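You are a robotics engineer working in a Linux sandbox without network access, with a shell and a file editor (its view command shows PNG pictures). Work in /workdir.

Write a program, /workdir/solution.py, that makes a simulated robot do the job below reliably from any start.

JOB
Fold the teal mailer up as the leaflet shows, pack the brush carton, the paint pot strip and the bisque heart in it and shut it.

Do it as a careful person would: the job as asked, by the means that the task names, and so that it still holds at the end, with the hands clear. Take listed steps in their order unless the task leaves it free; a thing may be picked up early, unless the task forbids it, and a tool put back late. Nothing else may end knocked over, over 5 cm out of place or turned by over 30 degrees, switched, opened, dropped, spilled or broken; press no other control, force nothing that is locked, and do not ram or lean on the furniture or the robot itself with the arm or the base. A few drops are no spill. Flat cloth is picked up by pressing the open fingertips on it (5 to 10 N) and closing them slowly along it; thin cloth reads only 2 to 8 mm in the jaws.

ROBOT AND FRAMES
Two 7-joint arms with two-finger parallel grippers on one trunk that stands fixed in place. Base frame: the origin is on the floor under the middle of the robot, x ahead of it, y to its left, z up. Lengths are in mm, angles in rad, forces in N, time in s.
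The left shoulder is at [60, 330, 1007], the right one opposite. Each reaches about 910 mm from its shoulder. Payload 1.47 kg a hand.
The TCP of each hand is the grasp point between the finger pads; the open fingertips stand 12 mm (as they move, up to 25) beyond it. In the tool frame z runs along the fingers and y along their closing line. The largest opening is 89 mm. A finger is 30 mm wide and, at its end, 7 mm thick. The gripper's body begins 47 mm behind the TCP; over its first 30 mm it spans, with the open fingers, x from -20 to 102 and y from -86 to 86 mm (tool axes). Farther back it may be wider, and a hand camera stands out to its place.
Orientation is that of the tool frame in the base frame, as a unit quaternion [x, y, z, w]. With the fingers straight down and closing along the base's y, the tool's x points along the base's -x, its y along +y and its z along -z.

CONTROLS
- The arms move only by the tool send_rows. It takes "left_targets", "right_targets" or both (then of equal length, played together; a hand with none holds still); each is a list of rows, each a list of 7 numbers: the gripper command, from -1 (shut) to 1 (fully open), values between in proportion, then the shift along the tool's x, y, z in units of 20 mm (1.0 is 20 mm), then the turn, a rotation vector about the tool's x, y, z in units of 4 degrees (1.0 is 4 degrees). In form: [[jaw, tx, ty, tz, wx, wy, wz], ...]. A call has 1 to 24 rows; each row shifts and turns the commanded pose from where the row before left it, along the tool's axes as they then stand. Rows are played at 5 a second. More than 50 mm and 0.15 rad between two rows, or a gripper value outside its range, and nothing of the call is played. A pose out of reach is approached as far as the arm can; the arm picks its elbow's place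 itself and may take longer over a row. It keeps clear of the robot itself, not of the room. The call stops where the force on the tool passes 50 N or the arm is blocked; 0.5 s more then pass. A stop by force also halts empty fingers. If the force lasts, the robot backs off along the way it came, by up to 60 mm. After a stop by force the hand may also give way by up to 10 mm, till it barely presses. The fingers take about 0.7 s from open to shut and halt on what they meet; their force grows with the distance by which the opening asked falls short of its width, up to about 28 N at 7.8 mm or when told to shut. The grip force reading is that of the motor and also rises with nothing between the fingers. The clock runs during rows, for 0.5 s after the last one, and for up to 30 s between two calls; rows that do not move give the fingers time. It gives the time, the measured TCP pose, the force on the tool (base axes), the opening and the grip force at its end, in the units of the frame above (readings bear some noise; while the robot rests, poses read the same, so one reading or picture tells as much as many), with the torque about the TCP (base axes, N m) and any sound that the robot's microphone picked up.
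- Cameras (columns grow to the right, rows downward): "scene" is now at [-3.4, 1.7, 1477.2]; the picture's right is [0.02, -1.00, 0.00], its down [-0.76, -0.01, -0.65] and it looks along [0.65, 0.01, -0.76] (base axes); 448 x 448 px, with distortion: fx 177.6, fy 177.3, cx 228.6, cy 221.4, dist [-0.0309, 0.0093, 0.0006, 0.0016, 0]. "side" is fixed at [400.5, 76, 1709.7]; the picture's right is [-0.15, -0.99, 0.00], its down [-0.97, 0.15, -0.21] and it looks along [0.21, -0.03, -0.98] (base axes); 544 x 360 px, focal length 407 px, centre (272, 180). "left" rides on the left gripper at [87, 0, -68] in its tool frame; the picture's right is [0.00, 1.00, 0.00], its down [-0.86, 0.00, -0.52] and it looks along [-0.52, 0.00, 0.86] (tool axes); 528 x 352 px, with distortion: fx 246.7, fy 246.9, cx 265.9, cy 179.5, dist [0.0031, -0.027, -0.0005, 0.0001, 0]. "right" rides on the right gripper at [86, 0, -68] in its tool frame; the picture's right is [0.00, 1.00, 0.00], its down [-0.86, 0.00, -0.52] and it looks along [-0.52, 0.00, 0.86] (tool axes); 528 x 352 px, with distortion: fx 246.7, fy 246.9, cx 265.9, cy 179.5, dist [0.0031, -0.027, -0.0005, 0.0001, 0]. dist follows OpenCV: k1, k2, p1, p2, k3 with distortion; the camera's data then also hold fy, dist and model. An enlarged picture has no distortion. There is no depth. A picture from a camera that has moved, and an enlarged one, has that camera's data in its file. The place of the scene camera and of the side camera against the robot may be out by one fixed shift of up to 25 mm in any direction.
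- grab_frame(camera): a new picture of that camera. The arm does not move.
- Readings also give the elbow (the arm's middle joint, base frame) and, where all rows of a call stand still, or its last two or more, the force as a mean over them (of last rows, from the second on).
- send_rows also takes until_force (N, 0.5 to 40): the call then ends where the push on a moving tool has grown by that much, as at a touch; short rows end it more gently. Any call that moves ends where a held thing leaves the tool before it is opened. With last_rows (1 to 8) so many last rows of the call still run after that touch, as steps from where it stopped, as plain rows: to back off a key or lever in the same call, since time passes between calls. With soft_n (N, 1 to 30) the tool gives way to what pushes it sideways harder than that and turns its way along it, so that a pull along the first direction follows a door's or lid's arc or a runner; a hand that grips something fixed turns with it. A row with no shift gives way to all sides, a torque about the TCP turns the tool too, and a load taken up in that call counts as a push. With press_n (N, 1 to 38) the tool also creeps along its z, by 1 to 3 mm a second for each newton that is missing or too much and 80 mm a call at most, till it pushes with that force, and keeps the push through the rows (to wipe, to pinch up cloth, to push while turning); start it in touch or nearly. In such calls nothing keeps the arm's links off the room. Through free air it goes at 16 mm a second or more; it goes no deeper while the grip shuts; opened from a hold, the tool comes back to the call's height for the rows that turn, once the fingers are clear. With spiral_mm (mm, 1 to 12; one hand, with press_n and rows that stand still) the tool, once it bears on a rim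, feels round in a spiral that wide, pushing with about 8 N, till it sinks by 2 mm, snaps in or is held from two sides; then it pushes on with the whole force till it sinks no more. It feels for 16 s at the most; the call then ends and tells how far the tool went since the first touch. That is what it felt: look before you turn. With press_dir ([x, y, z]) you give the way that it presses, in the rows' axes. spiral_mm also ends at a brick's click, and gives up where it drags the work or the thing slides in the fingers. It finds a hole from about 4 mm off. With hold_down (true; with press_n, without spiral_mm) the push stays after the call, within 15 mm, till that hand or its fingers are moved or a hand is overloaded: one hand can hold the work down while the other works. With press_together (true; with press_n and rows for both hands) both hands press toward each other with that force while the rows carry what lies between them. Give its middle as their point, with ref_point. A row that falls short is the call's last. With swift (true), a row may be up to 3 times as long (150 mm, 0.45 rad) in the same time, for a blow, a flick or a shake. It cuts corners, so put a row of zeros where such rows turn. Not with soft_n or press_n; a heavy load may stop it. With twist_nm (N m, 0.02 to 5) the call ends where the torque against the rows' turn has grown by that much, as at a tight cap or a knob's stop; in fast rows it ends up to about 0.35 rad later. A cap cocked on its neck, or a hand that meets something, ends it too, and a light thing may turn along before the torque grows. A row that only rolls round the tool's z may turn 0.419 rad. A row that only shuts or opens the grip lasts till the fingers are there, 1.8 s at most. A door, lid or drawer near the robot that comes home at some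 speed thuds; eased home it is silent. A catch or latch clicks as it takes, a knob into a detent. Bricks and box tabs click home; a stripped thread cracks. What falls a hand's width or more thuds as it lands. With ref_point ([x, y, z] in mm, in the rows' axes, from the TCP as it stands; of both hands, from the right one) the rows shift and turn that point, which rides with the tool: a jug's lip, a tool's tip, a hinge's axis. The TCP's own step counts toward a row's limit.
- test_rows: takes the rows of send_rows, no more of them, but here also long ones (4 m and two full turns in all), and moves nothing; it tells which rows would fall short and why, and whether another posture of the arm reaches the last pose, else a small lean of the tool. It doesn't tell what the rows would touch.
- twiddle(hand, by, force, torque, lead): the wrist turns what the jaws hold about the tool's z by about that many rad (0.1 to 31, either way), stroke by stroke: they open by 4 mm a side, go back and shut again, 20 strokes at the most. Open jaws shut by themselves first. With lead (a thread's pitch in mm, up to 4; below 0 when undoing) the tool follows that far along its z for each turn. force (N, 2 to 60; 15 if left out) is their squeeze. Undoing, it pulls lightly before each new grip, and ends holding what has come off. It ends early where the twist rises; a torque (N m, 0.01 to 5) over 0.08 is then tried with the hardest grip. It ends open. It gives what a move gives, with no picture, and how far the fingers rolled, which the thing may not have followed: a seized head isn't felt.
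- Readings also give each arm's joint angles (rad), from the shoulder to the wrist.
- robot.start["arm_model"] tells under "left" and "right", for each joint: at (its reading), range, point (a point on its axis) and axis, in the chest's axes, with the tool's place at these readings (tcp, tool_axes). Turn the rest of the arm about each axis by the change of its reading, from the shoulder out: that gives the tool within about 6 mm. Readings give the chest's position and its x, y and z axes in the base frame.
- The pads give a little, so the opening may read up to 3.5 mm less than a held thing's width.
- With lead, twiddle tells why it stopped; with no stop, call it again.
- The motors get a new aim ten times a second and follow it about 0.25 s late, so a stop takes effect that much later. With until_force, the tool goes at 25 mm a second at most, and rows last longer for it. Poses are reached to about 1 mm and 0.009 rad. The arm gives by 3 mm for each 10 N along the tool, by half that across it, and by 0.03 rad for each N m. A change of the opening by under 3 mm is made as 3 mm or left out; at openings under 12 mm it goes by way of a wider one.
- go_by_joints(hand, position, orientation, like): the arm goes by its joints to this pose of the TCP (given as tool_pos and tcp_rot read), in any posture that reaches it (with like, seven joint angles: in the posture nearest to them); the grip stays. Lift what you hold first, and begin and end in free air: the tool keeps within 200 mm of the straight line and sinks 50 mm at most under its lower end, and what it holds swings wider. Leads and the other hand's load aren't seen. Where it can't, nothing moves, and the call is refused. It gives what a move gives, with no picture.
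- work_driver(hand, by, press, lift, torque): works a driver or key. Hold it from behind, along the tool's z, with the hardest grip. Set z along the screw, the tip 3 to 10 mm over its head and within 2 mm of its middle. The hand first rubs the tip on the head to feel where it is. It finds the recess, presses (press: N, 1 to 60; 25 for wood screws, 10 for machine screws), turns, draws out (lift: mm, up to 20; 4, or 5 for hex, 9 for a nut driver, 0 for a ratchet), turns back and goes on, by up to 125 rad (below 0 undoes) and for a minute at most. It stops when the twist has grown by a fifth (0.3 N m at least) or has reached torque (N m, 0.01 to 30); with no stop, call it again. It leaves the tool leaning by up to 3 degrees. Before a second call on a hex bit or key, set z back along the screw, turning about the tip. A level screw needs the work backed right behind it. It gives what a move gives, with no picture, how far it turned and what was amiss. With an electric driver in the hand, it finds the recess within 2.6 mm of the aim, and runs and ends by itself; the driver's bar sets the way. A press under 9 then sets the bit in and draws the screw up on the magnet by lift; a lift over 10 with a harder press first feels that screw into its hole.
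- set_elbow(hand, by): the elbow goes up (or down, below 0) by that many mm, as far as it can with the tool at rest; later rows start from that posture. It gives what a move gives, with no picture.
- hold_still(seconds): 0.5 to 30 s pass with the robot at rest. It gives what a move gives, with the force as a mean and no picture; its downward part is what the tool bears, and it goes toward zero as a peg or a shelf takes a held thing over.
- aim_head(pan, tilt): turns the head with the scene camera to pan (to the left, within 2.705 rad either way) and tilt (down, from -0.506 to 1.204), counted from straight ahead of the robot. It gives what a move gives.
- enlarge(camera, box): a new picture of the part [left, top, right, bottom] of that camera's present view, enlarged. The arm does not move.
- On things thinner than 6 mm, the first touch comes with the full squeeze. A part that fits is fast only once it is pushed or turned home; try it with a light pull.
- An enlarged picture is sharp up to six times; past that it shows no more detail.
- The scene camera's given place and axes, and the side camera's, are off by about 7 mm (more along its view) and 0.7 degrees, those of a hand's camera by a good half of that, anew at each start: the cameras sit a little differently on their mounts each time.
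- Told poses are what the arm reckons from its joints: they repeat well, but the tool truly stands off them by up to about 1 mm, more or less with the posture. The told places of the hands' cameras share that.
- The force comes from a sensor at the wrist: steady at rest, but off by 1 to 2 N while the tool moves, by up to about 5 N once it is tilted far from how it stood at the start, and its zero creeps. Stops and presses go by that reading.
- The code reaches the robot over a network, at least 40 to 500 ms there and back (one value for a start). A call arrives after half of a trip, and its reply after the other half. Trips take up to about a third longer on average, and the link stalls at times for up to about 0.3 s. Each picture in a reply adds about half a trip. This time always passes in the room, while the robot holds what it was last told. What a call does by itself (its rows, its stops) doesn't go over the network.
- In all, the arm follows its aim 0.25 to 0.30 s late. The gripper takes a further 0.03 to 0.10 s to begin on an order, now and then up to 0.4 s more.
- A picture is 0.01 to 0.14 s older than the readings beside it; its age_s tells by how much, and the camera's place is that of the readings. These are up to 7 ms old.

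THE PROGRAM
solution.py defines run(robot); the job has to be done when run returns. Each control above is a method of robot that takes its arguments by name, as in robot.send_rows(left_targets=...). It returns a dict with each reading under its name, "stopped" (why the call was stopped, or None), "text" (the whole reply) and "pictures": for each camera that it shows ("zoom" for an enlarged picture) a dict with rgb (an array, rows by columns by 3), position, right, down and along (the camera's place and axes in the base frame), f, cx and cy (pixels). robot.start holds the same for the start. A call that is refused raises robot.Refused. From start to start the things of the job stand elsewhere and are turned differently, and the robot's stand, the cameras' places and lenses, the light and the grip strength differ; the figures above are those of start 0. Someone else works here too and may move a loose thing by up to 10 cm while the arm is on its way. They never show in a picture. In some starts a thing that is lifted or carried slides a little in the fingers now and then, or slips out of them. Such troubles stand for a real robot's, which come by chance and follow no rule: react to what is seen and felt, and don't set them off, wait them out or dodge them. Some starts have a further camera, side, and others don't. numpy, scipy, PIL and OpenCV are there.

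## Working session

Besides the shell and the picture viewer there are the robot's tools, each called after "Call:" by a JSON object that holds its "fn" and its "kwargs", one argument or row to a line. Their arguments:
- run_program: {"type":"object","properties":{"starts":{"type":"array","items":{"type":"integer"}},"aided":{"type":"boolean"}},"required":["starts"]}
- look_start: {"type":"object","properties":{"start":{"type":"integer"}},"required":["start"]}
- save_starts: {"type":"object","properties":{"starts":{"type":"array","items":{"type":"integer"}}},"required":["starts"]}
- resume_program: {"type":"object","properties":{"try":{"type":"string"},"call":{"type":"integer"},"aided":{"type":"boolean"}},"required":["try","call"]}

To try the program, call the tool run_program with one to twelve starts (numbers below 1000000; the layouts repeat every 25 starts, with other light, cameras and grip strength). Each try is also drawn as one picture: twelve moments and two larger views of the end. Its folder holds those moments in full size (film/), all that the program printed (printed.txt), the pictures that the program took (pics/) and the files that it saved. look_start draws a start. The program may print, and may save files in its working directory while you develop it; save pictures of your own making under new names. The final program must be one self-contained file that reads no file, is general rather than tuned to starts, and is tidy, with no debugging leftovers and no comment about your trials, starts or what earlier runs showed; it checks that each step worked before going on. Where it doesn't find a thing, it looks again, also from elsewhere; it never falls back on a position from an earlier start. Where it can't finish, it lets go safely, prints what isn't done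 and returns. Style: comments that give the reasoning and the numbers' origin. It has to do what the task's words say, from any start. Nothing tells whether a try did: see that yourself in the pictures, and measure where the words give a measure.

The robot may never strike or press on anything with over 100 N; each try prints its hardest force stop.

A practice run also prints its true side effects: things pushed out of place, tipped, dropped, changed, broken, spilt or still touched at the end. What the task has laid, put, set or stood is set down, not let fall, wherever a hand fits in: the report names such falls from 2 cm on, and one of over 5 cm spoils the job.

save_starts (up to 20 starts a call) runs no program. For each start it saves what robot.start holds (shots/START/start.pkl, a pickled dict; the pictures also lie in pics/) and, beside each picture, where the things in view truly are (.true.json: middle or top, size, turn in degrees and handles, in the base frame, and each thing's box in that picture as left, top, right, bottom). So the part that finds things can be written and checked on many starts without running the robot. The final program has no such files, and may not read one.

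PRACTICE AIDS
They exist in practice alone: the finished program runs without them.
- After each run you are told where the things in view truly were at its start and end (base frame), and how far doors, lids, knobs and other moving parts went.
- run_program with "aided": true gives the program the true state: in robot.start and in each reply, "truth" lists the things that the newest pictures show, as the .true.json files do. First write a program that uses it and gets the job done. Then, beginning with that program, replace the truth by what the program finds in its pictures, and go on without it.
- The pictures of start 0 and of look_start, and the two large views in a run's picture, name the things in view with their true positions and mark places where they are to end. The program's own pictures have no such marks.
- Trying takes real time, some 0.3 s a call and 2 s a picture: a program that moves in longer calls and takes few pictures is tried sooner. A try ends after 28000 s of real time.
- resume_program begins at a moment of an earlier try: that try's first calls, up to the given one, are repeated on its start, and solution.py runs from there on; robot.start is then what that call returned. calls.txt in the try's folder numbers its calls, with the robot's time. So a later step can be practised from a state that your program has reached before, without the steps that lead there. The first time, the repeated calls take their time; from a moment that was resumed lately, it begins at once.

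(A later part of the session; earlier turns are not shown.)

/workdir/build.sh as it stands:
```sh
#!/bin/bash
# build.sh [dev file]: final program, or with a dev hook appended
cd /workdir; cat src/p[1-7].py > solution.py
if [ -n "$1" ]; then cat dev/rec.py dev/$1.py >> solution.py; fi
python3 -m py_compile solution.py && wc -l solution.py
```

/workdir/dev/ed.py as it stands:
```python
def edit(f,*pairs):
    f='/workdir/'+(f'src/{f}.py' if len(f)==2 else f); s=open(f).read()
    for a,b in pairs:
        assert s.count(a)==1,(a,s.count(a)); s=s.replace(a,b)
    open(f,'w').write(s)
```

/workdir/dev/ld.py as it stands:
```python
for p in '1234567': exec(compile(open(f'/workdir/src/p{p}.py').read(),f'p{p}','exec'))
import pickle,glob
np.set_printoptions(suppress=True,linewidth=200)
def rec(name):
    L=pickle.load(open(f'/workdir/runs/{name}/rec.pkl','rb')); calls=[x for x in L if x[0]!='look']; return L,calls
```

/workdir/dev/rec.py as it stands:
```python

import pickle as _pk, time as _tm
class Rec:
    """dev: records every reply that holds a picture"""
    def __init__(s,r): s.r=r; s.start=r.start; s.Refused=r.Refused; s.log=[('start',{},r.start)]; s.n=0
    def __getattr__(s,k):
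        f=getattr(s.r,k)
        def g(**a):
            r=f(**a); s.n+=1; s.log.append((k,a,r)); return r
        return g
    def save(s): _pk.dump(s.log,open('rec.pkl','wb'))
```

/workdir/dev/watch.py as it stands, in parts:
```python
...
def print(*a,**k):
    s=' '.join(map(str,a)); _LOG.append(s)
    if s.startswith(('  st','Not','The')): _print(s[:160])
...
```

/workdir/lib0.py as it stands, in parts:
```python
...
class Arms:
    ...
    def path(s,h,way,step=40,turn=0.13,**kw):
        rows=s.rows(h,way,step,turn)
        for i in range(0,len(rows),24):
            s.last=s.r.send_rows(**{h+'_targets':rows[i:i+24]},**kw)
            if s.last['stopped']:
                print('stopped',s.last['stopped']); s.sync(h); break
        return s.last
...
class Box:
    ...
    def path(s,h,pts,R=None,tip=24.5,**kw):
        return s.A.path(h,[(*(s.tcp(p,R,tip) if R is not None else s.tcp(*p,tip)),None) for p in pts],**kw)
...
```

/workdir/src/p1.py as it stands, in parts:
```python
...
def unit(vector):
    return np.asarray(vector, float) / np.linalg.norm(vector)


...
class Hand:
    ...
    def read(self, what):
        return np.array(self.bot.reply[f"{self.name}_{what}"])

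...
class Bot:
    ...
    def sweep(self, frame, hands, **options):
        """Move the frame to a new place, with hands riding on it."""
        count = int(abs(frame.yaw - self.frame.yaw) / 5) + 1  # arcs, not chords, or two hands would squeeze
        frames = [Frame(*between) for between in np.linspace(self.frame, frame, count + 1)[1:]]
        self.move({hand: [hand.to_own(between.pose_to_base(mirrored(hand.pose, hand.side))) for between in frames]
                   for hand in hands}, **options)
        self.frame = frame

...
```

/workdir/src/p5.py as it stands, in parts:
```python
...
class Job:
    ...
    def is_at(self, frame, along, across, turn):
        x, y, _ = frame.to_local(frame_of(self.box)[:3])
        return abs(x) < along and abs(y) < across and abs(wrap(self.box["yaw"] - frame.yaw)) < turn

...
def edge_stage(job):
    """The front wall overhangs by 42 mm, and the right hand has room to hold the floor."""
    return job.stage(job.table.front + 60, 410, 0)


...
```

Call:
{"fn": "resume_program", "kwargs": {
  "try": "runs/052_start2",
  "call": 380,
  "aided": true
}}

```text
start 2: the program ran to its end; ended at 705 s after 34 calls; force stops 0; side effects: kit box front is still touched; picture: runs/055_start2/film.png
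truly, at the start (base frame, mm): teal mailer middle [592.0, 64.0, 751.0], turned -75.0 degrees; brush carton middle [790.0, -256.0, 758.0], turned -161.0 degrees; teal mailer inside top [596.0, 65.0, 753.0], turned -75.0 degrees; paint pot strip middle [741.0, 358.0, 758.0], turned 46.0 degrees; bisque heart middle [547.0, -150.0, 758.0], turned 60.0 degrees; teal mailer right front ear middle [548.0, -51.0, 751.0], turned to -0.0 degrees (shut 90.0, open 0.0); teal mailer left front ear middle [496.0, 141.0, 751.0], turned to -0.0 degrees (shut 90.0, open 0.0); drying fan plug middle [565.0, -372.0, 865.0], turned 0.0 degrees; teal mailer front wall middle [521.0, 45.0, 751.0], turned to 0.0 degrees (shut 90.0, open 0.0); teal mailer right wall top middle [630.0, -74.0, 751.0], turned to -0.0 degrees (shut 90.0, open 0.0); teal mailer right inner wall middle [638.0, -104.0, 751.0], turned to -0.0 degrees (shut 90.0, open 0.0); teal mailer right outer wall middle [621.0, -44.0, 751.0], turned to -0.0 degrees (shut 90.0, open 0.0); teal mailer left wall top middle [554.0, 203.0, 751.0], turned to -0.0 degrees (shut 90.0, open 0.0); teal mailer left outer wall middle [563.0, 173.0, 751.0], turned to -0.0 degrees (shut 90.0, open 0.0); teal mailer left inner wall middle [546.0, 233.0, 751.0], turned to -0.0 degrees (shut 90.0, open 0.0); teal mailer left back ear middle [636.0, 179.0, 751.0], turned to 0.0 degrees (shut 90.0, open 0.0)
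truly, at the end (base frame, mm): teal mailer middle [588.0, 135.0, 752.0], turned -70.0 degrees; brush carton middle [790.0, -256.0, 758.0], turned -161.0 degrees; teal mailer inside top [592.0, 137.0, 753.0], turned -70.0 degrees; paint pot strip middle [822.0, 313.0, 758.0], turned 89.0 degrees; bisque heart middle [532.0, -166.0, 758.0], turned 90.0 degrees; teal mailer front wall middle [546.0, 120.0, 780.0], turned to 90.0 degrees (shut 90.0, open 0.0); teal mailer right inner wall middle [614.0, 63.0, 781.0], turned to 92.8 degrees (shut 90.0, open 0.0); teal mailer right outer wall middle [617.0, 57.0, 780.0], turned to 89.5 degrees (shut 90.0, open 0.0); teal mailer right wall top middle [616.0, 60.0, 809.0], turned to 86.5 degrees (shut 90.0, open 0.0); teal mailer right back ear middle [640.0, 69.0, 779.0], turned to 89.4 degrees (shut 90.0, open 0.0); teal mailer back wall middle [631.0, 151.0, 780.0], turned to 89.4 degrees (shut 90.0, open 0.0); teal mailer left lid wing middle [603.0, 239.0, 852.0], turned to 1.0 degrees (shut 90.0, open 0.0); teal mailer lid middle [635.0, 152.0, 852.0], turned to -4.4 degrees (shut 90.0, open 0.0); teal mailer left front ear middle [537.0, 202.0, 778.0], turned to 89.4 degrees (shut 90.0, open 0.0); teal mailer left inner wall middle [562.0, 207.0, 781.0], turned to 89.8 degrees (shut 90.0, open 0.0); teal mailer right lid wing middle [667.0, 65.0, 852.0], turned to 0.0 degrees (shut 90.0, open 0.0)
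truly, parts that move: teal mailer right front ear turns from 90 (shut) to 0 (open) degrees: -0 at the start, -0 to -0 on the way, -0 at the end; teal mailer left front ear turns from 90 (shut) to 0 (open) degrees: -0 at the start, -0 to 90.8 on the way, 89.4 at the end; teal mailer front wall turns from 90 (shut) to 0 (open) degrees: 0 at the start, 0 to 90.6 on the way, 90 at the end; teal mailer right wall top turns from 90 (shut) to 0 (open) degrees: -0 at the start, -0 to 86.8 on the way, 86.5 at the end; teal mailer right inner wall turns from 90 (shut) to 0 (open) degrees: -0 at the start, -0 to 92.8 on the way, 92.8 at the end; teal mailer right outer wall turns from 90 (shut) to 0 (open) degrees: -0 at the start, -0 to 89.5 on the way, 89.5 at the end; teal mailer left wall top turns from 90 (shut) to 0 (open) degrees: -0 at the start, -0 to 89.5 on the way, 89.5 at the end; teal mailer left outer wall turns from 90 (shut) to 0 (open) degrees: -0 at the start, -0 to 90.3 on the way, 89.5 at the end
 [-7.9, 156.0, 57.2, 179.7, 0.1, 55.3, 75.2] F [-0.8, 0.2, -0.9] clicks 0
 [-8.2, 156.1, 57.2, 179.8, 0.0, 55.2, 75.2] F [-0.4, 0.1, -0.3] clicks 0
 [-8.0, 106.4, 56.9, 179.8, 0.0, 55.2, 75.2] F [-0.4, 0.1, -0.1] clicks 0
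 [-8.1, 88.9, 61.5, 180.1, 0.1, 56.5, 66.5] F [-0.4, 0.4, -0.4] clicks 0
 [-7.9, 77.8, 65.2, 179.9, -0.1, 57.1, 53.5] F [-0.4, 0.7, -1.1] clicks 0
 [-7.6, 69.8, 61.9, 179.9, -0.0, 44.7, 46.0] F [-0.2, 1.1, -0.8] clicks 0
 [-7.6, 65.3, 50.7, 179.9, 0.0, 24.2, 43.2] F [-1.4, 1.2, -0.4] clicks 0
 [-8.0, 66.7, 39.1, 180.0, 0.1, 10.4, 38.0] F [-0.3, 1.4, 0.4] clicks 0
 [-8.1, 69.4, 28.2, 179.8, 0.3, -0.1, 30.5] F [-0.9, 1.5, 1.3] clicks 0
 [-8.4, 70.9, 19.4, 179.8, 0.1, -0.0, 30.5] F [-0.1, 1.2, 1.2] clicks 0
 [-8.2, 76.0, 18.4, 179.7, 0.3, -0.1, 18.5] F [-0.5, 1.2, -0.1] clicks 0
 [-8.0, 80.5, 19.2, 179.7, -0.1, 0.1, 9.5] F [0.2, 0.8, 1.0] clicks 0
 [-8.5, 90.3, 18.7, 179.8, -0.1, 0.4, 24.8] F [-1.4, -2.4, -0.9] clicks 0
 [-7.9, 89.7, 10.1, 179.8, -0.2, 0.3, 25.2] F [0.0, -2.8, 1.8] clicks 1
 [-7.8, 81.5, 8.3, 179.9, 0.0, 0.1, 24.5] F [-0.7, 0.2, -0.3] clicks 1
 [-7.6, 81.7, 78.2, 180.0, -0.1, 0.2, 24.5] F [-0.5, 0.4, -0.3] clicks 1
 [-0.2, 79.6, 68.2, 179.9, -0.1, 0.1, 0.0] F [-0.5, 0.1, -0.3] clicks 1
 [-0.0, 78.8, 60.4, 179.9, 0.0, 0.1, 0.0] F [-0.6, 0.7, 0.5] clicks 1
 [0.1, 78.6, 60.0, 179.9, -0.1, 0.1, 0.0] F [-1.0, 0.1, 0.8] clicks 1
{<<run_path>.Hand object at 0x7f443501ea50>} 89.13403803227587
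```

```bash
cd /workdir; cat src/p6.py
```

```text
# ------------------------------------------------------- picking things up, packing

# turn: the bearing of the camera's side in the thing's frame. lean: towards the camera's side.
# A hand only leans about its closing line, and keeps that lean, so the thing stays level.
Grip = namedtuple("Grip", "turn lean")
# How a thing is moved: by which routine, hand and grip, through which poses, and to which place.
Plan = namedtuple("Plan", "action hand grip way goal")

AWAY = Pose(400, 430, FLY_HEIGHT, 270, 0, 20, 0)  # the idle hand, in the table's frame
CARRY = 26  # a carried thing's underside: just over the other things, so that a slip does no harm
OVER_WALL = 73  # likewise, 13 mm over the box's walls
OVER_LID = 150  # the last resort, where no way leads round the box; the gripper then clears the open lid
# The box is only wide enough for jaws that close along Y, so the long things go in by their ends.
# Leaning 12 degrees to the front keeps the gripper off the lid. The carton and the strip lie side
# by side with room for a finger's edge between them, the heart on both. (X, Z) of their undersides:
SLOTS = {CARTON: (-14, CARD), STRIP: (22, CARD), HEART: (4, CARD + THING_HEIGHT)}
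PACK_LEAN = 12
PACK_GRIPS = (90, 270), (PACK_LEAN,)  # turns and leans
# From here a hand's camera sees the box's floor over the front wall.
OVER_BOX = Pose(15, 20, 90, 180, -PACK_LEAN, 0, OPEN)
# The outline of a tall thing takes in its foot and some shadow, and the balls round a finger are
# generous. So if there is no other way, the planner lets them overlap by this much.
SLACK = 16


def span(thing, grip):
    return thing.length if grip.turn % 180 == 90 else thing.width


def raised(pose, mm):
    return pose._replace(z=pose.z + mm)


def holding(hand, thing, place, grip, spin=None):
    """The hand's own pose for a thing that lies at a place. The pads' lower corner stays 4 mm up."""
    height = 4 + 15 * abs(cos_sin(grip.lean)[1])
    x, y, z, own_spin = hand.to_own(Pose(place.x, place.y, place.z + height, place.yaw + grip.turn, 0, 0, 0))[:4]
    spin = 150 + (own_spin - 150) % 360 if spin is None else spin
    return Pose(x, y, z, spin, *(grip.lean * np.array(cos_sin(spin))), span(thing, grip))


def in_box(box, x, y, z, grip):
    """The place of a thing at this point of the box, held with the hand's camera to the front."""
    return Frame(*frame_of(box).to_base([x, y, z]), box["yaw"] + 180 - grip.turn)


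class Planner:
    """Finds hand, grip and way for moving one thing, clear of everything else that is known."""

    def __init__(self, job, thing, box):
        self.job, self.thing, self.box, self.table = job, thing, box, job.table
        job.bot.frame = job.table.frame
        turns, shifts = panel_places(box)
        flat = grid(Frame(0, 0, CARD / 2, 0), (-104, 240), (-204, 204), 8).reshape(-1, 3)
        panels = MAILER.label_at(flat)
        card = (turns[panels] @ flat[..., None])[panels >= 0, :, 0] + shifts[panels[panels >= 0]]
        self.others = [footprint(other, place) + 10 * Z for other, place in job.places.items() if other is not thing]
        self.card = cKDTree(card[card[:, 2] > self.table.z + 10])
        self.rest = cKDTree(np.vstack([self.table.obstacles, *self.others]))
        self.slack, self.height = 0, CARRY

    def first(self, *makers):
        """The first plan that one of the makers comes up with; without slack, and low, if it can."""
        for (self.slack, self.height), make in itertools.product(
                ((0, CARRY), (SLACK, CARRY), (SLACK, OVER_LID)), makers):
            plan = make()
            if plan:
                return plan
        return None

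    def room(self, hand, pose):
        """The gripper's clearance, less the 4 mm by which things may be off."""
        tcp, axes = tool_place(hand.to_base(pose))
        balls = gripper_balls(round(pose.w))
        middles = balls[:, :3] @ axes.T + tcp
        return (np.minimum(self.card.query(middles)[0], self.rest.query(middles)[0] + self.slack) - balls[:, 3]).min() - 4

    @staticmethod
    def reaches(hand, pose):
        joints = hand.arm.posture(pose, EASY_SWIVEL)
        return joints is not None and joints[Arm.ELBOW] > 0.6

    def can_hold(self, hand, pose):
        wide = opened(pose, min(OPEN, pose.w + 20))
        return (all(self.room(hand, part) > 0 for part in (wide, backed(wide, 50), raised(wide, 50), raised(wide, 110)))
                and all(self.reaches(hand, hand.to_base(part)) for part in (backed(wide, 50), pose)))

    def route(self, hand, grip, start, end):
        """The roomiest of some ways between two poses that keep over the table, or None.
        They are straight or bowed, and the hand turns all along, or early or late."""
        first, last = np.array([start[:3], end[:3]]) + self.height * Z
        aside = np.cross(Z, unit(last - first + 1e-6))
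        ways = []
        for bow, turning in itertools.product((0, 40, -40, 80, -80, 120, -120), ((0, 1), (0, 0.3), (0.75, 1))):
            shares = np.union1d(np.linspace(0, 1, 17), np.linspace(*turning, int(abs(end.spin - start.spin) / 15)))
            points = first + np.outer(shares, last - first) + np.outer(bow * np.sin(np.pi * shares), aside)
            if not self.table.at(self.table.free, points * (1, hand.side, 1)).all():
                continue
            spins = np.interp(shares, turning, (start.spin, end.spin))
            way = [Pose(*point, spin, *lean, start.w)
                   for point, spin, lean in zip(points, spins, grip.lean * np.transpose(cos_sin(spins)))]
            rooms = np.array(list(itertools.takewhile(lambda mm: mm > 0, (self.room(hand, pose) for pose in way))))
            if len(rooms) == len(way):
                ways.append(((np.maximum(12 - rooms, 0) ** 2).mean() + abs(bow) / 700, way))
        return next((way for _, way in sorted(ways)
                     if all(self.reaches(hand, hand.to_base(pose)) for pose in way)), None)

    def holds(self, place, turns=(0, 180, 90, 270), leans=(0, -12, 12, -24, 24)):
        """The hands and grips that can take the thing from a place, the nearer hand first."""
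        if self.thing is HEART:  # it can also be held between a flank and the lobe opposite
            turns = (0, 90, 180, 270, 45, 135, 225, 315)
        for hand in sorted(self.job.hands, key=lambda hand: np.linalg.norm(hand.arm.shoulder - place[:3])):
            for grip in itertools.starmap(Grip, itertools.product(turns, leans)):
                pose = holding(hand, self.thing, place, grip)
                if self.can_hold(hand, pose):
                    yield hand, grip, pose

    def to_box(self, place):
        """To the box's side, with a grip and a hand that can go on from there to the thing's slot."""
        box, (x, z) = self.box, SLOTS[self.thing]
        side = np.sign(frame_of(box).to_local(place[:3])[1])
        for hand, grip, start in self.holds(place, *PACK_GRIPS):
            goal = in_box(box, -25, 160 * side, 0, grip)
            gate, slot = (holding(hand, self.thing, frame, grip) for frame in (goal, in_box(box, x, 0, z, grip)))
            needed = [hand.to_base(pose) for pose in (raised(gate, OVER_WALL), raised(slot, OVER_WALL - z), slot)]
            if all(self.reaches(hand, pose) for pose in needed):
                way = self.route(hand, grip, start, gate)
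                if way:
                    return Plan(put_in_box, hand, grip, way, goal)
        return None

    def to_table(self, place, spots, suits):
        """To the first of some spots that can be got to, in a turn that suits."""
        holds, suits = list(self.holds(place)), cache(suits)
        for spot, (hand, grip, start) in itertools.product(spots, holds[:16]):
            for spin in sorted((190, 270, 360, 450), key=lambda spin: abs(spin - start.spin)):
                goal = Frame(*spot, wrap(mirrored(Pose(0, 0, 0, spin, 0, 0, 0), hand.side).spin - grip.turn))
                end = holding(hand, self.thing, goal, grip)
                if self.can_hold(hand, end) and suits(goal):
                    way = self.route(hand, grip, start, end)
                    if way:
                        return Plan(move_on_table, hand, grip, way, goal)
        return None

    def spots(self, shunned, near):
        """Places for the thing outside a zone, with the whole of it on free table, nearest first."""
        table = self.table
        barred = table.grown(shunned | ~table.free, self.thing.length / 2 + 8)
        if self.others:
            barred |= table.grown(table.hull(self.others), 75)
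        spots = table.points[::6, ::6][~barred[::6, ::6]]
        stretch = np.min([np.linalg.norm((spots - hand.arm.shoulder)[:, :2], axis=1) for hand in self.job.hands], 0)
        cost = np.linalg.norm(spots - near, axis=1) + 3 * np.maximum(stretch - 680, 0)
        return spots[np.argsort(cost)][:25]


def search(job, thing):
    """Look for a thing all over the table, from several places."""
    table = job.table
    middle = np.array([np.mean(Table.X_RANGE), table.left - 330, table.z])
    for x, y, spin in ((0, 210, 450), (60, 230, 190), (0, 200, 290)):
        job.bot.frame = Frame(table.front + 80, *middle[1:], 0)
        job.fly(Pose(x, y, LOOK_HEIGHT, spin, 0, 0, OPEN))
        views = [job.eyes.zoom(middle, 430), job.eyes.grab("left"), job.eyes.grab("right")]
        place = find_thing(thing, views, middle, 480)
        if place and table.at(table.free, np.array(place[:3])):
            job.places[thing] = place
            break
    job.go_home()
    return thing in job.places


def withdraw(hand):
    """From over a thing, up and back towards the shoulder, to where a move by joints can begin."""
    aim = hand.to_base(Pose(z=FLY_HEIGHT))
    away = aim[:2] - hand.arm.shoulder[:2]
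    x, y = aim[:2] - unit(away) * max(0, np.linalg.norm(away) - 620)
    hand.go(hand.to_own(aim._replace(x=x, y=y)))


def fetch(job, thing, plan):
    """Take the thing and carry it along the plan's way. It may have been moved meanwhile, so the
    last look is from 5 cm; if it isn't there, the hand withdraws and this tells False."""
    hand, place = plan.hand, job.places.pop(thing)
    job.bot.frame = job.table.frame
    pose = holding(hand, thing, place, plan.grip)
    width, wide = pose.w, min(OPEN, pose.w + 20)
    hand.other.fly(AWAY)
    hand.fly(opened(pose, wide)._replace(z=FLY_HEIGHT))
    hand.go(Pose(), backed(opened(pose, wide), 50))
    seen = find_thing(thing, [job.eyes.grab(hand.name)], np.array(place[:3]), 110)
    turn = seen and wrap(seen.yaw - place.yaw, 180)
    if not seen or np.linalg.norm(np.subtract(seen[:3], place[:3])) > 15 or abs(turn) > 12:
        if seen:
            job.places[thing] = seen
        withdraw(hand)
        job.go_home()
        return False
    place = seen._replace(yaw=place.yaw + turn)
    pose = opened(holding(hand, thing, place, plan.grip, pose.spin + hand.side * turn), wide)
    # The carton's ends leave only 2 mm a side, so a finger may land on one: then try a little aside.
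    for aside in (0, 2.5, -2.5):
        down = Pose(*(pose[:3] + aside * tool_axes(*pose[3:6])[:, 1]), *pose[3:])
        hand.go(backed(down, 20))
        if not hand.go(down, step=5, until_force=4):
            break
        hand.go(backed(hand.pose, 12))
    else:
        raise Failed(f"the fingers don't get round the {thing.name}")
    hand.go(opened(hand.pose, width - 9), step=OPEN)  # 8 mm short gives the full squeeze
    if abs(hand.width - width + 1) > 5:
        raise Failed(f"the {thing.name} is not in the jaws; they read {hand.width:.1f} mm")
    hand.holds = thing
    hand.go(raised(hand.pose, plan.way[0].z - holding(hand, thing, place, plan.grip).z), step=12)
    hand.go(*(opened(pose, hand.aim.w) for pose in plan.way[1:]), step=25)
    return True


def put_down(hand, thing, place, grip):
    """Lower the thing to its place till it stands there, let go, and rise 5 cm."""
    pose = holding(hand, thing, place, grip, hand.pose.spin)
    hand.go(raised(opened(pose, hand.aim.w), 9), step=15, until_force=8)
    hand.set_down()
    hand.go(raised(opened(pose, hand.aim.w), 50), step=15)


def move_on_table(job, thing, plan):
    if fetch(job, thing, plan):
        put_down(plan.hand, thing, plan.goal, plan.grip)
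        seen = find_thing(thing, [job.eyes.grab(plan.hand.name)], np.array(plan.goal[:3]), 60)
        if seen:
            job.places[thing] = seen
        withdraw(plan.hand)
        job.go_home()


def work_zone(job):
    """The part of the table that the blank and the low fingers will sweep."""
    start, goal = frame_of(job.box), edge_stage(job)
    boxes = [flat_blank(Frame(*frame)) for frame in np.linspace(start._replace(yaw=wrap(start.yaw)), goal, 12)]
    boxes += [{**flat_blank(side_stage(job, hand)), "back": 60} for hand in job.hands]
    zone = job.table.hull([np.vstack(MAILER.surfaces(box)[0]) for box in boxes[11:]])
    zone |= np.any([job.table.cover(box) for box in boxes], axis=0)
    return job.table.grown(zone, 22)


def lid_stage(job):
    """Where the box is packed and shut. It stands square, for both hands lie flat beside it at once."""
    return job.stage(work_depth(job), 440, 0)


def square_box(job):
    """Leave the box at that place, if it isn't near it yet."""
    if job.right.holds or not job.is_at(lid_stage(job), 35, 45, 15):
        hand = job.right if job.right.holds or wrap(job.box["yaw"]) > 0 else job.left  # the one whose wrist turns so far
        bring_box(job, hand, lid_stage(job))
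        let_box_go(job, hand)
        job.bot.both(Pose(z=FLY_HEIGHT))
        job.go_home()


def packing_planner(job, thing):
    """A planner for the time when the open box will stand at that place."""
    walls = [name for name in PANELS if name.split()[-1] not in ("floor", "lid", "flap", "wing")]
    return Planner(job, thing, {**flat_blank(lid_stage(job)), **dict.fromkeys(walls, 90)})


def in_the_way(job):
    """The things that lie where the mailer will be worked on, or that the box would bar the way to."""
    zone = work_zone(job)

    def stays(thing, place):
        planner = packing_planner(job, thing)
        return not job.table.at(zone, footprint(thing, place)).any() and planner.first(lambda: any(planner.holds(place)))

    return [thing for thing in THINGS if thing not in job.places or not stays(thing, job.places[thing])]


def clear_the_way(job):
    """Set aside the things that are in the way; best so that they can go straight to the box later."""
    for thing in in_the_way(job):
        if thing not in job.places and not search(job, thing):
            raise Failed(f"the {thing.name} is nowhere to be seen")
        if thing in in_the_way(job):
            planner, later, place = Planner(job, thing, job.box), packing_planner(job, thing), job.places[thing]
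            to_spot = partial(planner.to_table, place, planner.spots(work_zone(job), place[:3]))
            plan = planner.first(partial(to_spot, later.to_box), partial(to_spot, lambda goal: any(later.holds(goal))))
            if not plan:
                raise Failed(f"there is no way to set the {thing.name} aside")
            move_on_table(job, thing, plan)


def look_in_box(job, thing, hand):
    """From over the box, see whether the thing lies inside: on the floor or on another one."""
    job.bot.frame = box = frame_of(job.box)
    hand.go(Pose(z=OVER_BOX.z), OVER_BOX)
    view = job.eyes.grab(hand.name)
    for z in (CARD, CARD + THING_HEIGHT):
        seen = find_thing(thing, [view], box.to_base(z * Z), 60)
        if seen and (abs(box.to_local(seen[:3])[:2]) < (WALL_X, EAR_Y)).all():
            job.packed.add(thing)
    hand.go(Pose(-25, 120, 130, 220), Pose(-25, 200, FLY_HEIGHT, 270))
    job.go_home()


def put_in_box(job, thing, plan):
    """The thing is carried low to the box's side, and only there lifted over the wall."""
    hand, grip, (x, z) = plan.hand, plan.grip, SLOTS[thing]
    if fetch(job, thing, plan):
        job.look()
        slot = in_box(job.box, x, 0, z, grip)
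        over = raised(opened(holding(hand, thing, slot, grip), hand.aim.w), OVER_WALL - z)
        hand.go(Pose(z=over.z), over, step=20)
        put_down(hand, thing, slot, grip)
        job.put_in.add(thing)
        look_in_box(job, thing, hand)


def pack(job, thing):
    """Put a thing in its slot. If no hand can take it there from where it lies, it is first laid
    beside the box, turned so that one can."""
    square_box(job)
    if thing not in job.places:  # it slipped, was moved, or wasn't seen in the box
        job.bot.frame = frame_of(job.box)
        job.left.go(Pose(-25, 120, 150, 220, -PACK_LEAN, 0), raised(OVER_BOX, 30))
        look_in_box(job, thing, job.left)
        if thing in job.packed or not search(job, thing):
            job.packed |= job.put_in & {thing}  # hidden in the box, then, where it was felt to stand
            return
    job.look()
    planner, place = Planner(job, thing, job.box), job.places[thing]
    box = frame_of(job.box)
    near = box.to_base([-25, 180 * np.sign(box.to_local(place[:3])[1]), 0])
    spots = planner.spots(job.table.grown(job.table.cover(job.box), 30), near)
    plan = planner.first(partial(planner.to_box, place), partial(planner.to_table, place, spots, planner.to_box))
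    if not plan:
        raise Failed(f"there is no way to get the {thing.name} to the box")
    plan.action(job, thing, plan)
```

```bash
cd /workdir && export OMP_NUM_THREADS=1; python3 - <<'EOF'
exec(open('/workdir/dev/ld.py').read())
L,C=rec('052_start2')
for i in range(636,690):
    k,a,r=C[i]
    if k in('grab_frame','enlarge'):
        t=[(np.round(t['centre']).tolist(),round(t['yaw'])) for t in r.get('truth',[]) if t['name']=='bisque heart']
        print(i,k,a.get('camera'),t)
    elif i<656 or 674<i<683:
        print(i,k,np.round(r['right_tool_pos']).tolist(),r['right_grip_width'],r['right_gripper_force'],np.round(r['right_force']).tolist(),(r['stopped'] or '')[:70])
EOF
```

```text
636 go_by_joints [572.0, -60.0, 1014.0] 0.0 17.7 [1.0, -1.0, 0.0] 
637 send_rows [572.0, -61.0, 1014.0] 0.0 18.3 [1.0, -1.0, 0.0] 
638 enlarge scene [([532.0, -166.0, 758.0], 90)]
639 grab_frame left [([532.0, -166.0, 758.0], 90)]
640 grab_frame right [([532.0, -166.0, 758.0], 90)]
641 go_by_joints [572.0, -60.0, 1015.0] 0.0 17.7 [1.0, -1.0, 0.0] 
642 go_by_joints [533.0, -161.0, 1020.0] 0.0 18.1 [-0.0, 0.0, -1.0] 
643 send_rows [532.0, -150.0, 828.0] 65.2 0.0 [-0.0, -0.0, -1.0] 
644 grab_frame right [([532.0, -166.0, 758.0], 90)]
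645 send_rows [533.0, -157.0, 799.0] 65.2 0.0 [-0.0, -0.0, -1.0] 
646 send_rows [532.0, -162.0, 779.0] 65.2 0.1 [-0.0, -0.0, -1.0] 
647 send_rows [532.0, -162.0, 780.0] 36.5 0.0 [-0.0, -0.0, -1.0] 
648 send_rows [532.0, -143.0, 868.0] 36.5 0.0 [-0.0, -0.0, -1.0] 
649 send_rows [534.0, -144.0, 1023.0] 36.5 0.2 [-0.0, -0.0, -1.0] 
650 go_by_joints [533.0, -144.0, 1023.0] 36.5 0.1 [-0.0, -0.0, -1.0] 
651 go_by_joints [574.0, -61.0, 1014.0] 36.5 0.1 [1.0, -1.0, -0.0] 
652 send_rows [573.0, -61.0, 1014.0] 0.0 17.2 [1.0, -1.0, 0.0] 
653 enlarge scene [([571.0, -117.0, 758.0], 93)]
654 grab_frame left [([571.0, -117.0, 758.0], 93)]
655 grab_frame right [([571.0, -117.0, 758.0], 93)]
658 grab_frame left [([571.0, -117.0, 758.0], 93)]
666 enlarge scene [([571.0, -117.0, 758.0], 93)]
667 grab_frame left [([571.0, -117.0, 758.0], 93)]
668 grab_frame right [([571.0, -117.0, 758.0], 93)]
672 enlarge scene [([571.0, -117.0, 758.0], 93)]
673 grab_frame left [([571.0, -117.0, 758.0], 93)]
674 grab_frame right [([571.0, -117.0, 758.0], 93)]
675 go_by_joints [573.0, -61.0, 1014.0] 0.0 17.6 [1.0, -1.0, -0.0] 
676 go_by_joints [571.0, -112.0, 1020.0] 0.0 17.6 [-0.0, 0.0, -1.0] 
677 send_rows [571.0, -102.0, 829.0] 65.2 0.1 [-0.0, 0.0, -1.0] 
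678 grab_frame right [([571.0, -117.0, 758.0], 93)]
679 send_rows [572.0, -108.0, 800.0] 65.2 0.0 [-0.0, -0.0, -1.0] 
680 send_rows [572.0, -112.0, 780.0] 65.2 0.1 [-0.0, -0.0, -1.0] 
681 send_rows [572.0, -112.0, 780.0] 44.5 21.8 [-0.0, 0.0, -1.0] 
682 send_rows [572.0, -112.0, 806.0] 44.5 21.9 [-0.0, -0.0, -1.0] 
685 enlarge scene [([571.0, -1.0, 784.0], -179)]
686 grab_frame left [([571.0, -1.0, 784.0], -179)]
687 grab_frame right [([571.0, -1.0, 784.0], -179)]
```

```bash
cd /workdir && sed -E 's/ (l|r)(fe|be|w|t|i)=[-0-9\/]+//g' runs/052_start5/log.txt | cut -c1-130 | sed -n 1,42p; for s in 3 8 21 22; do sed -n '/lift the back/,/fold the back/p' runs/052_start$s/log.txt | cut -c1-60; done
```

```text
find the mailer and the things
    [21 t=36] (503,-99,-7.2) err(-1.9,-1.3,-0.2) mf [0.24, 0.36, 0.02]
    table 749.7 429 318 -384 {'brush': [706.0, -281.0, 24.0], 'paint': [622.0, 90.0, 1.0], 'bisqu': [603.0, -335.0, -159.0]}
make room for the work
    [21] fetch paint pot strip left Grip(turn=90, lean=-12) move_on_table [796.0, 216.0, 750.0, -90.0] z 33
lift the back wall
    [46 t=95] (503,-99,-7.3) err(-1.6,-1.0,-0.3) mf ([0.26], 2.2)
    [55 t=107] (504,-99,-7.3) err(-1.1,-0.7,-0.3) mf ([0.64], 1.8)
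    [67 t=134] (486,57,5.6) err(-0.9,-1.2,0.6) mf ([0.54], 2.3)
    [74 t=142] (486,57,5.6) err(-0.7,-1.1,0.6) mf ([0.81], 1.9)
    [84 t=156] (484,74,2.6) err(-1.0,-1.3,0.6) mf ([0.58], 1.5)
    [90 t=161] (484,74,2.5) err(-0.8,-0.8,0.5) mf ([0.76], 2.9)
    [100 t=176] (484,74,2.2) err(-1.4,-1.5,0.2) mf ([0.56], 2.9)
    [106 t=183] (484,75,2.2) err(-1.2,-1.3,0.2) mf ([0.81], 2.6)
    [116 t=196] (484,75,2.3) err(-1.3,-1.1,0.3) mf ([0.56], 2.0)
    [122 t=202] (484,75,2.2) err(-1.2,-0.7,0.2) mf ([0.81], 2.1)
    [132 t=215] (484,75,2.1) err(-1.2,-1.5,0.1) mf ([0.56], 1.9)
    [138 t=221] (484,76,2.1) err(-1.1,-1.2,0.1) mf ([0.78], 2.9)
    [148 t=235] (484,75,2.0) err(-1.6,-1.5,0.0) mf ([0.61], 3.0)
    [154 t=243] (484,76,2.0) err(-1.6,-0.9,-0.0) mf ([0.76], 2.9)
    [164 t=257] (484,76,2.0) err(-0.9,-1.2,-0.0) mf ([0.61], 2.2)
    [170 t=263] (484,76,2.0) err(-0.7,-0.9,-0.0) mf ([0.82], 2.8)
    [180 t=277] (483,76,1.9) err(-1.6,-1.6,-0.1) mf ([0.6], 2.9)
    [186 t=284] (484,77,1.8) err(-1.4,-1.0,-0.2) mf ([0.75], 2.5)
    [196 t=298] (484,77,1.9) err(-1.2,-1.1,-0.1) mf ([0.63], 2.0)
    [202 t=304] (484,77,1.9) err(-1.1,-0.8,-0.1) mf ([0.78], 2.5)
    [212 t=317] (484,77,1.7) err(-1.0,-1.1,0.7) mf ([0.58], 1.8)
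  starting over, as the blank doesn't come to the table's edge
    [222 t=337] (485,76,1.7) err(-0.3,-1.8,0.7) mf ([0.34], 1.8)
    [247 t=388] (472,72,-1.6) err(-3.1,-1.9,0.4) B=70/70 mf ([1.93], 1.6)
fold the back wall up
    [258 t=415] (471,73,-1.0) err(-0.8,-0.4,-0.0) B=83 mf ([0.53], 2.8)
lift the front wall
    [277 t=452] (473,70,0.3) err(-1.2,-1.5,0.3) F=49/48 B=84/84 mf ([0.22], 1.4)
fold the front wall up
    [294 t=484] (476,69,1.5) err(-0.4,-0.9,0.5) F=81/80 B=85 mf ([0.29], 1.7)
fold the left front ear in
    [313 t=519] (565,84,19.9) err(-2.1,-0.6,-0.1) F=90/89 B=83/82 L=-8/-5 mf ([0.42], 1.5)
    [326 t=539] (571,70,19.9) err(-1.1,-0.2,-0.1) F=88/90 B=80/79 mf ([0.75], 1.7)
fold the left back ear in
    [335 t=550] (569,85,20.0) err(-2.5,-0.5,-0.0) F=89/90 B=79/79 L=-8/-5 mf ([0.81], 1.5)
    [352 t=578] (570,85,20.0) err(-1.1,-0.5,-0.0) F=88/90 B=85/84 mf ([0.73], 1.8)
lift the back wall
    [45 t=89] (505,61,-2.4) err(-0.1,0.7,-0.4) mf ([0.21], 3
    [55 t=101] (505,61,-2.5) err(0.4,0.9,-0.5) mf ([0.47], 2
    [66 t=122] (490,148,5.3) err(-0.1,0.5,-0.7) mf ([0.33], 
    [72 t=127] (490,148,5.3) err(0.2,0.2,-0.7) mf ([0.43], 2
    [82 t=140] (486,158,4.7) err(0.4,0.9,-0.3) mf ([0.35], 1
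    [88 t=145] (487,158,4.7) err(0.6,0.9,-0.3) mf ([0.43], 2
    [98 t=158] (487,162,3.5) err(-0.1,0.5,-0.5) mf ([0.35], 
    [104 t=163] (487,163,3.5) err(0.3,0.5,-0.5) mf ([0.39], 
    [114 t=176] (487,165,2.9) err(0.4,0.2,-0.1) mf ([0.37], 
    [138 t=226] (474,165,3.0) err(0.7,0.5,-0.0) B=67/67 ri=-
fold the back wall up
lift the back wall
    [45 t=89] (539,-19,-14.6) err(0.4,0.7,0.4) mf ([0.13], 1
    [54 t=101] (539,-20,-14.6) err(0.8,0.4,0.4) mf ([0.28], 
    [66 t=124] (500,71,-0.7) err(0.5,-0.2,0.3) mf ([0.22], 2
    [72 t=130] (500,71,-0.7) err(0.8,-0.3,0.3) mf ([0.27], 2
    [82 t=143] (493,80,-1.0) err(0.8,0.4,-0.0) mf ([0.3], 1.
    [106 t=192] (485,83,0.1) err(-0.1,-0.4,0.1) B=69/69 li=-
fold the back wall up
lift the back wall
    [27 t=46] (578,16,-31.6) err(0.2,-0.6,-0.6) mf ([0.16], 
    [36 t=68] (521,82,-8.4) err(0.1,-1.6,-0.4) mf ([0.35], 2
    [45 t=78] (522,83,-8.4) err(0.7,-0.6,-0.4) mf ([0.53], 3
    [55 t=95] (492,82,-1.4) err(0.5,-1.3,-0.4) mf ([0.46], 1
    [78 t=146] (481,82,-0.9) err(0.5,-1.0,0.1) B=69/69 mf ([
fold the back wall up
lift the back wall
    [46 t=110] (601,206,-113.9) err(0.5,0.2,0.1) mf ([0.12],
    [51] STOP stopped in row 10 (right hand): the held thing
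    [56 t=133] (572,231,-90.3) err(1.7,-0.4,-0.3) mf ([0.19]
    [65 t=154] (542,231,-64.9) err(1.2,-1.2,0.1) mf ([0.13],
    [70] STOP stopped in row 3 (left hand): the held thing l
    [75 t=176] (513,213,-32.6) err(0.4,-0.6,0.4) mf ([0.13],
    [82 t=185] (514,214,-32.7) err(0.8,0.4,0.3) mf ([0.26], 
    [93 t=204] (492,184,-3.0) err(0.7,-0.6,-0.0) mf ([0.2], 
    [99 t=210] (492,184,-3.1) err(0.9,-0.7,-0.1) mf ([0.28],
    [109 t=223] (492,183,-1.8) err(0.6,0.1,0.2) mf ([0.16], 
    [133 t=276] (480,186,-1.2) err(-0.4,0.9,-0.2) B=67/68 rt
fold the back wall up
```

```bash
cd /workdir && python3 - <<'EOF'
import sys; sys.path.insert(0,'/workdir/dev')
from ed import edit
edit('p5',
('''    job.bot.sweep(goal, job.hands, step=3, turn=1.2)
''','''    x, y = goal[:2] + 5 * unit(np.subtract(goal, job.bot.frame)[:2])  # further by the cage's play
    job.bot.sweep(goal._replace(x=x, y=y), job.hands, step=3, turn=1.2)
'''),
('''    goal = edge_stage(job)
    if job.is_at(goal, 5, 20, 3):
        return
''','''    goal = edge_stage(job)
    is_there = partial(job.is_at, goal, 6.5, 20, 3.5)  # what the rocking of the next step puts up with
    if is_there():
        return
'''),
('''        if job.is_at(goal, 5, 20, 3):
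            return
    raise''','''        if is_there():
            return
    raise'''))
EOF
export OMP_NUM_THREADS=1 OPENBLAS_NUM_THREADS=1; ./build.sh watch; TO=400 python3 dev/t_fake.py 1 4 2>&1 | tail -8
```

```text
2097 solution.py
1 E430.0 yc-2.0 t=770 cpu=14 carton:r0/0>(246,-238) carton:r90/12>box strip:l180/12>(126,266) strip:l270/12>box heart:r0/12>box 
      take_box:318 r:NEAR=267 | fold_side_wall:465 r:NEAR=260 | raise_side_wall:426 r:NEAR=254 | raise_side_wall:428 r:NEAR=269
4 E430.0 yc98.0 t=737 cpu=12 strip:l90/-12>(366,214) carton:r270/12>box strip:l270/12>box heart:r0/12>box 
      fetch:191 l:J7=0.18 | fetch:192 l:J7=0.18 | shut_lid:126 l:NOPOSTURE=0
```

Call:
{"fn": "run_program", "kwargs": {
  "starts": [26,29,31,34,36,38,39,40,41,42,44,45],
  "aided": true
}}

```text
start 26: the program ran to its end; ended at 974 s after 637 calls; force stops 0; side effects: none; picture: runs/056_start26/film.png
truly, at the start (base frame, mm): teal mailer middle [571.0, -36.0, 751.0], turned -96.0 degrees; brush carton middle [678.0, -210.0, 758.0], turned -17.0 degrees; teal mailer inside top [575.0, -36.0, 753.0], turned -96.0 degrees; paint pot strip middle [790.0, 176.0, 758.0], turned -44.0 degrees; bisque heart middle [517.0, -322.0, 758.0], turned 77.0 degrees; drying fan plug middle [515.0, -472.0, 865.0], turned 0.0 degrees; teal mailer left front ear middle [509.0, 70.0, 751.0], turned to -0.0 degrees (shut 90.0, open 0.0); teal mailer left outer wall middle [582.0, 76.0, 751.0], turned to -0.0 degrees (shut 90.0, open 0.0); teal mailer left wall top middle [585.0, 107.0, 751.0], turned to -0.0 degrees (shut 90.0, open 0.0); teal mailer left inner wall middle [588.0, 138.0, 751.0], turned to -0.0 degrees (shut 90.0, open 0.0); teal mailer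 right inner wall middle [554.0, -210.0, 751.0], turned to -0.0 degrees (shut 90.0, open 0.0); teal mailer front wall middle [498.0, -29.0, 751.0], turned to 0.0 degrees (shut 90.0, open 0.0); teal mailer right front ear middle [489.0, -128.0, 751.0], turned to -0.0 degrees (shut 90.0, open 0.0); teal mailer right wall top middle [557.0, -179.0, 751.0], turned to -0.0 degrees (shut 90.0, open 0.0); teal mailer left back ear middle [653.0, 56.0, 751.0], turned to 0.0 degrees (shut 90.0, open 0.0); teal mailer right outer wall middle [560.0, -147.0, 751.0], turned to -0.0 degrees (shut 90.0, open 0.0)
truly, at the end (base frame, mm): teal mailer middle [577.0, 90.0, 751.0], turned -89.0 degrees; brush carton middle [564.0, 89.0, 761.0], turned -89.0 degrees; teal mailer inside top [581.0, 90.0, 753.0], turned -89.0 degrees; paint pot strip middle [598.0, 88.0, 761.0], turned -89.0 degrees; bisque heart middle [585.0, 90.0, 777.0], turned -179.0 degrees; teal mailer left wall top middle [575.0, 170.0, 808.0], turned to 91.6 degrees (shut 90.0, open 0.0); teal mailer right wall top middle [579.0, 9.0, 808.0], turned to 92.5 degrees (shut 90.0, open 0.0); teal mailer left outer wall middle [575.0, 173.0, 780.0], turned to 89.5 degrees (shut 90.0, open 0.0); teal mailer right outer wall middle [579.0, 6.0, 780.0], turned to 89.5 degrees (shut 90.0, open 0.0); teal mailer right front ear middle [552.0, 9.0, 779.0], turned to 89.4 degrees (shut 90.0, open 0.0); teal mailer left front ear middle [549.0, 169.0, 779.0], turned to 89.4 degrees (shut 90.0, open 0.0); teal mailer left inner wall middle [575.0, 166.0, 781.0], turned to 87.7 degrees (shut 90.0, open 0.0); teal mailer right inner wall middle [579.0, 13.0, 781.0], turned to 86.8 degrees (shut 90.0, open 0.0); teal mailer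 right lid wing middle [580.0, 17.0, 786.0], turned to 89.1 degrees (shut 90.0, open 0.0); teal mailer left lid wing middle [577.0, 160.0, 786.0], turned to 94.0 degrees (shut 90.0, open 0.0); teal mailer left back ear middle [600.0, 170.0, 778.0], turned to 89.4 degrees (shut 90.0, open 0.0)
truly, parts that move: teal mailer left front ear turns from 90 (shut) to 0 (open) degrees: -0 at the start, -5.7 to 168.4 on the way, 89.4 at the end; teal mailer left outer wall turns from 90 (shut) to 0 (open) degrees: -0 at the start, -2.1 to 90.6 on the way, 89.5 at the end; teal mailer left wall top turns from 90 (shut) to 0 (open) degrees: -0 at the start, -0 to 98.6 on the way, 91.6 at the end; teal mailer left inner wall turns from 90 (shut) to 0 (open) degrees: -0 at the start, -0 to 109 on the way, 87.7 at the end; teal mailer right inner wall turns from 90 (shut) to 0 (open) degrees: -0 at the start, -0 to 110.2 on the way, 86.8 at the end; teal mailer front wall turns from 90 (shut) to 0 (open) degrees: 0 at the start, -1.9 to 137.5 on the way, 89.2 at the end; teal mailer right front ear turns from 90 (shut) to 0 (open) degrees: -0 at the start, -5.7 to 167.5 on the way, 89.4 at the end; teal mailer right wall top turns from 90 (shut) to 0 (open) degrees: -0 at the start, -0 to 92.5 on the way, 92.5 at the end
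The mailer is folded, packed and shut.

start 29: the program ran to its end; ended at 1049 s after 626 calls; force stops 0; side effects: none; picture: runs/056_start29/film.png
truly, at the start (base frame, mm): teal mailer middle [564.0, 56.0, 751.0], turned -118.0 degrees; brush carton middle [616.0, -172.0, 758.0], turned 162.0 degrees; teal mailer inside top [567.0, 54.0, 753.0], turned -118.0 degrees; paint pot strip middle [517.0, 312.0, 758.0], turned 26.0 degrees; bisque heart middle [733.0, -194.0, 758.0], turned -64.0 degrees; teal mailer right inner wall middle [482.0, -99.0, 751.0], turned to -0.0 degrees (shut 90.0, open 0.0); drying fan plug middle [515.0, -372.0, 865.0], turned 0.0 degrees; teal mailer right wall top middle [497.0, -71.0, 751.0], turned to -0.0 degrees (shut 90.0, open 0.0); teal mailer right outer wall middle [511.0, -43.0, 751.0], turned to -0.0 degrees (shut 90.0, open 0.0); teal mailer right front ear middle [453.0, 2.0, 751.0], turned to -0.0 degrees (shut 90.0, open 0.0); teal mailer right back ear middle [581.0, -66.0, 751.0], turned to 0.0 degrees (shut 90.0, open 0.0); teal mailer left front ear middle [546.0, 178.0, 751.0], turned to -0.0 degrees (shut 90.0, open 0.0); teal mailer right lid wing middle [650.0, -94.0, 751.0], turned to 0.0 degrees (shut 90.0, open 0.0); teal mailer front wall middle [498.0, 90.0, 751.0], turned to 0.0 degrees (shut 90.0, open 0.0); teal mailer back wall middle [629.0, 22.0, 751.0], turned to -0.0 degrees (shut 90.0, open 0.0); teal mailer left outer wall middle [616.0, 155.0, 751.0], turned to -0.0 degrees (shut 90.0, open 0.0)
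truly, at the end (base frame, mm): teal mailer middle [573.0, 163.0, 751.0], turned -88.0 degrees; brush carton middle [561.0, 163.0, 761.0], turned -88.0 degrees; teal mailer inside top [577.0, 163.0, 753.0], turned -88.0 degrees; paint pot strip middle [596.0, 164.0, 761.0], turned -88.0 degrees; bisque heart middle [578.0, 166.0, 777.0], turned -178.0 degrees; teal mailer left wall top middle [570.0, 243.0, 809.0], turned to 90.4 degrees (shut 90.0, open 0.0); teal mailer right wall top middle [576.0, 83.0, 809.0], turned to 88.3 degrees (shut 90.0, open 0.0); teal mailer left outer wall middle [570.0, 246.0, 780.0], turned to 89.5 degrees (shut 90.0, open 0.0); teal mailer right outer wall middle [576.0, 79.0, 780.0], turned to 89.5 degrees (shut 90.0, open 0.0); teal mailer left front ear middle [544.0, 242.0, 779.0], turned to 89.3 degrees (shut 90.0, open 0.0); teal mailer left inner wall middle [570.0, 239.0, 781.0], turned to 88.9 degrees (shut 90.0, open 0.0); teal mailer right front ear middle [549.0, 82.0, 779.0], turned to 89.4 degrees (shut 90.0, open 0.0); teal mailer left lid wing middle [572.0, 233.0, 786.0], turned to 94.3 degrees (shut 90.0, open 0.0); teal mailer left back ear middle [596.0, 244.0, 778.0], turned to 89.4 degrees (shut 90.0, open 0.0); teal mailer right inner wall middle [575.0, 87.0, 781.0], turned to 91.0 degrees (shut 90.0, open 0.0); teal mailer right lid wing middle [577.0, 91.0, 786.0], turned to 89.1 degrees (shut 90.0, open 0.0)
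truly, parts that move: teal mailer right inner wall turns from 90 (shut) to 0 (open) degrees: -0 at the start, -0 to 109.1 on the way, 91 at the end; teal mailer right wall top turns from 90 (shut) to 0 (open) degrees: -0 at the start, -0 to 93.8 on the way, 88.3 at the end; teal mailer right outer wall turns from 90 (shut) to 0 (open) degrees: -0 at the start, -0 to 90.6 on the way, 89.5 at the end; teal mailer right front ear turns from 90 (shut) to 0 (open) degrees: -0 at the start, -5 to 169.2 on the way, 89.4 at the end; teal mailer right back ear turns from 90 (shut) to 0 (open) degrees: 0 at the start, -25.3 to 172 on the way, 89.4 at the end; teal mailer left front ear turns from 90 (shut) to 0 (open) degrees: -0 at the start, -5 to 167.4 on the way, 89.3 at the end; teal mailer right lid wing turns from 90 (shut) to 0 (open) degrees: 0 at the start, 0 to 172 on the way, 89.1 at the end; teal mailer front wall turns from 90 (shut) to 0 (open) degrees: 0 at the start, -2 to 137.1 on the way, 89.2 at the end
  starting over, as stopped in row 5 (right hand): the arm was blocked; the commanded pose is now the measured one
The mailer is folded, packed and shut.

start 31: the program ran to its end; ended at 988 s after 596 calls; force stops 0; side effects: none; picture: runs/056_start31/film.png
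truly, at the start (base frame, mm): teal mailer middle [576.0, 113.0, 751.0], turned -125.0 degrees; brush carton middle [756.0, -226.0, 758.0], turned 111.0 degrees; teal mailer inside top [579.0, 111.0, 753.0], turned -125.0 degrees; paint pot strip middle [533.0, 317.0, 758.0], turned 97.0 degrees; bisque heart middle [651.0, -131.0, 758.0], turned -107.0 degrees; teal mailer left front ear middle [574.0, 236.0, 751.0], turned to -0.0 degrees (shut 90.0, open 0.0); teal mailer front wall middle [516.0, 156.0, 751.0], turned to 0.0 degrees (shut 90.0, open 0.0); teal mailer right inner wall middle [475.0, -29.0, 751.0], turned to -0.0 degrees (shut 90.0, open 0.0); teal mailer right wall top middle [493.0, -4.0, 751.0], turned to -0.0 degrees (shut 90.0, open 0.0); drying fan plug middle [515.0, -372.0, 865.0], turned 0.0 degrees; teal mailer right outer wall middle [511.0, 22.0, 751.0], turned to -0.0 degrees (shut 90.0, open 0.0); teal mailer left outer wall middle [641.0, 204.0, 751.0], turned to -0.0 degrees (shut 90.0, open 0.0); teal mailer right front ear middle [459.0, 74.0, 751.0], turned to -0.0 degrees (shut 90.0, open 0.0); teal mailer right back ear middle [577.0, -10.0, 751.0], turned to 0.0 degrees (shut 90.0, open 0.0); teal mailer left wall top middle [659.0, 230.0, 751.0], turned to -0.0 degrees (shut 90.0, open 0.0); teal mailer left inner wall middle [677.0, 256.0, 751.0], turned to -0.0 degrees (shut 90.0, open 0.0)
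truly, at the end (base frame, mm): teal mailer middle [574.0, 169.0, 751.0], turned -88.0 degrees; brush carton middle [563.0, 169.0, 761.0], turned 91.0 degrees; teal mailer inside top [578.0, 169.0, 753.0], turned -88.0 degrees; paint pot strip middle [596.0, 168.0, 761.0], turned -88.0 degrees; bisque heart middle [578.0, 170.0, 777.0], turned 2.0 degrees; teal mailer left wall top middle [571.0, 250.0, 808.0], turned to 93.9 degrees (shut 90.0, open 0.0); teal mailer right wall top middle [576.0, 89.0, 808.0], turned to 92.4 degrees (shut 90.0, open 0.0); teal mailer left outer wall middle [571.0, 253.0, 780.0], turned to 89.5 degrees (shut 90.0, open 0.0); teal mailer left front ear middle [545.0, 249.0, 779.0], turned to 89.4 degrees (shut 90.0, open 0.0); teal mailer left inner wall middle [572.0, 246.0, 780.0], turned to 85.3 degrees (shut 90.0, open 0.0); teal mailer right outer wall middle [576.0, 86.0, 780.0], turned to 89.5 degrees (shut 90.0, open 0.0); teal mailer left lid wing middle [574.0, 240.0, 786.0], turned to 95.3 degrees (shut 90.0, open 0.0); teal mailer left back ear middle [597.0, 250.0, 778.0], turned to 89.4 degrees (shut 90.0, open 0.0); teal mailer right front ear middle [550.0, 89.0, 779.0], turned to 89.4 degrees (shut 90.0, open 0.0); teal mailer right inner wall middle [576.0, 93.0, 781.0], turned to 86.8 degrees (shut 90.0, open 0.0); teal mailer right lid wing middle [578.0, 97.0, 786.0], turned to 89.1 degrees (shut 90.0, open 0.0)
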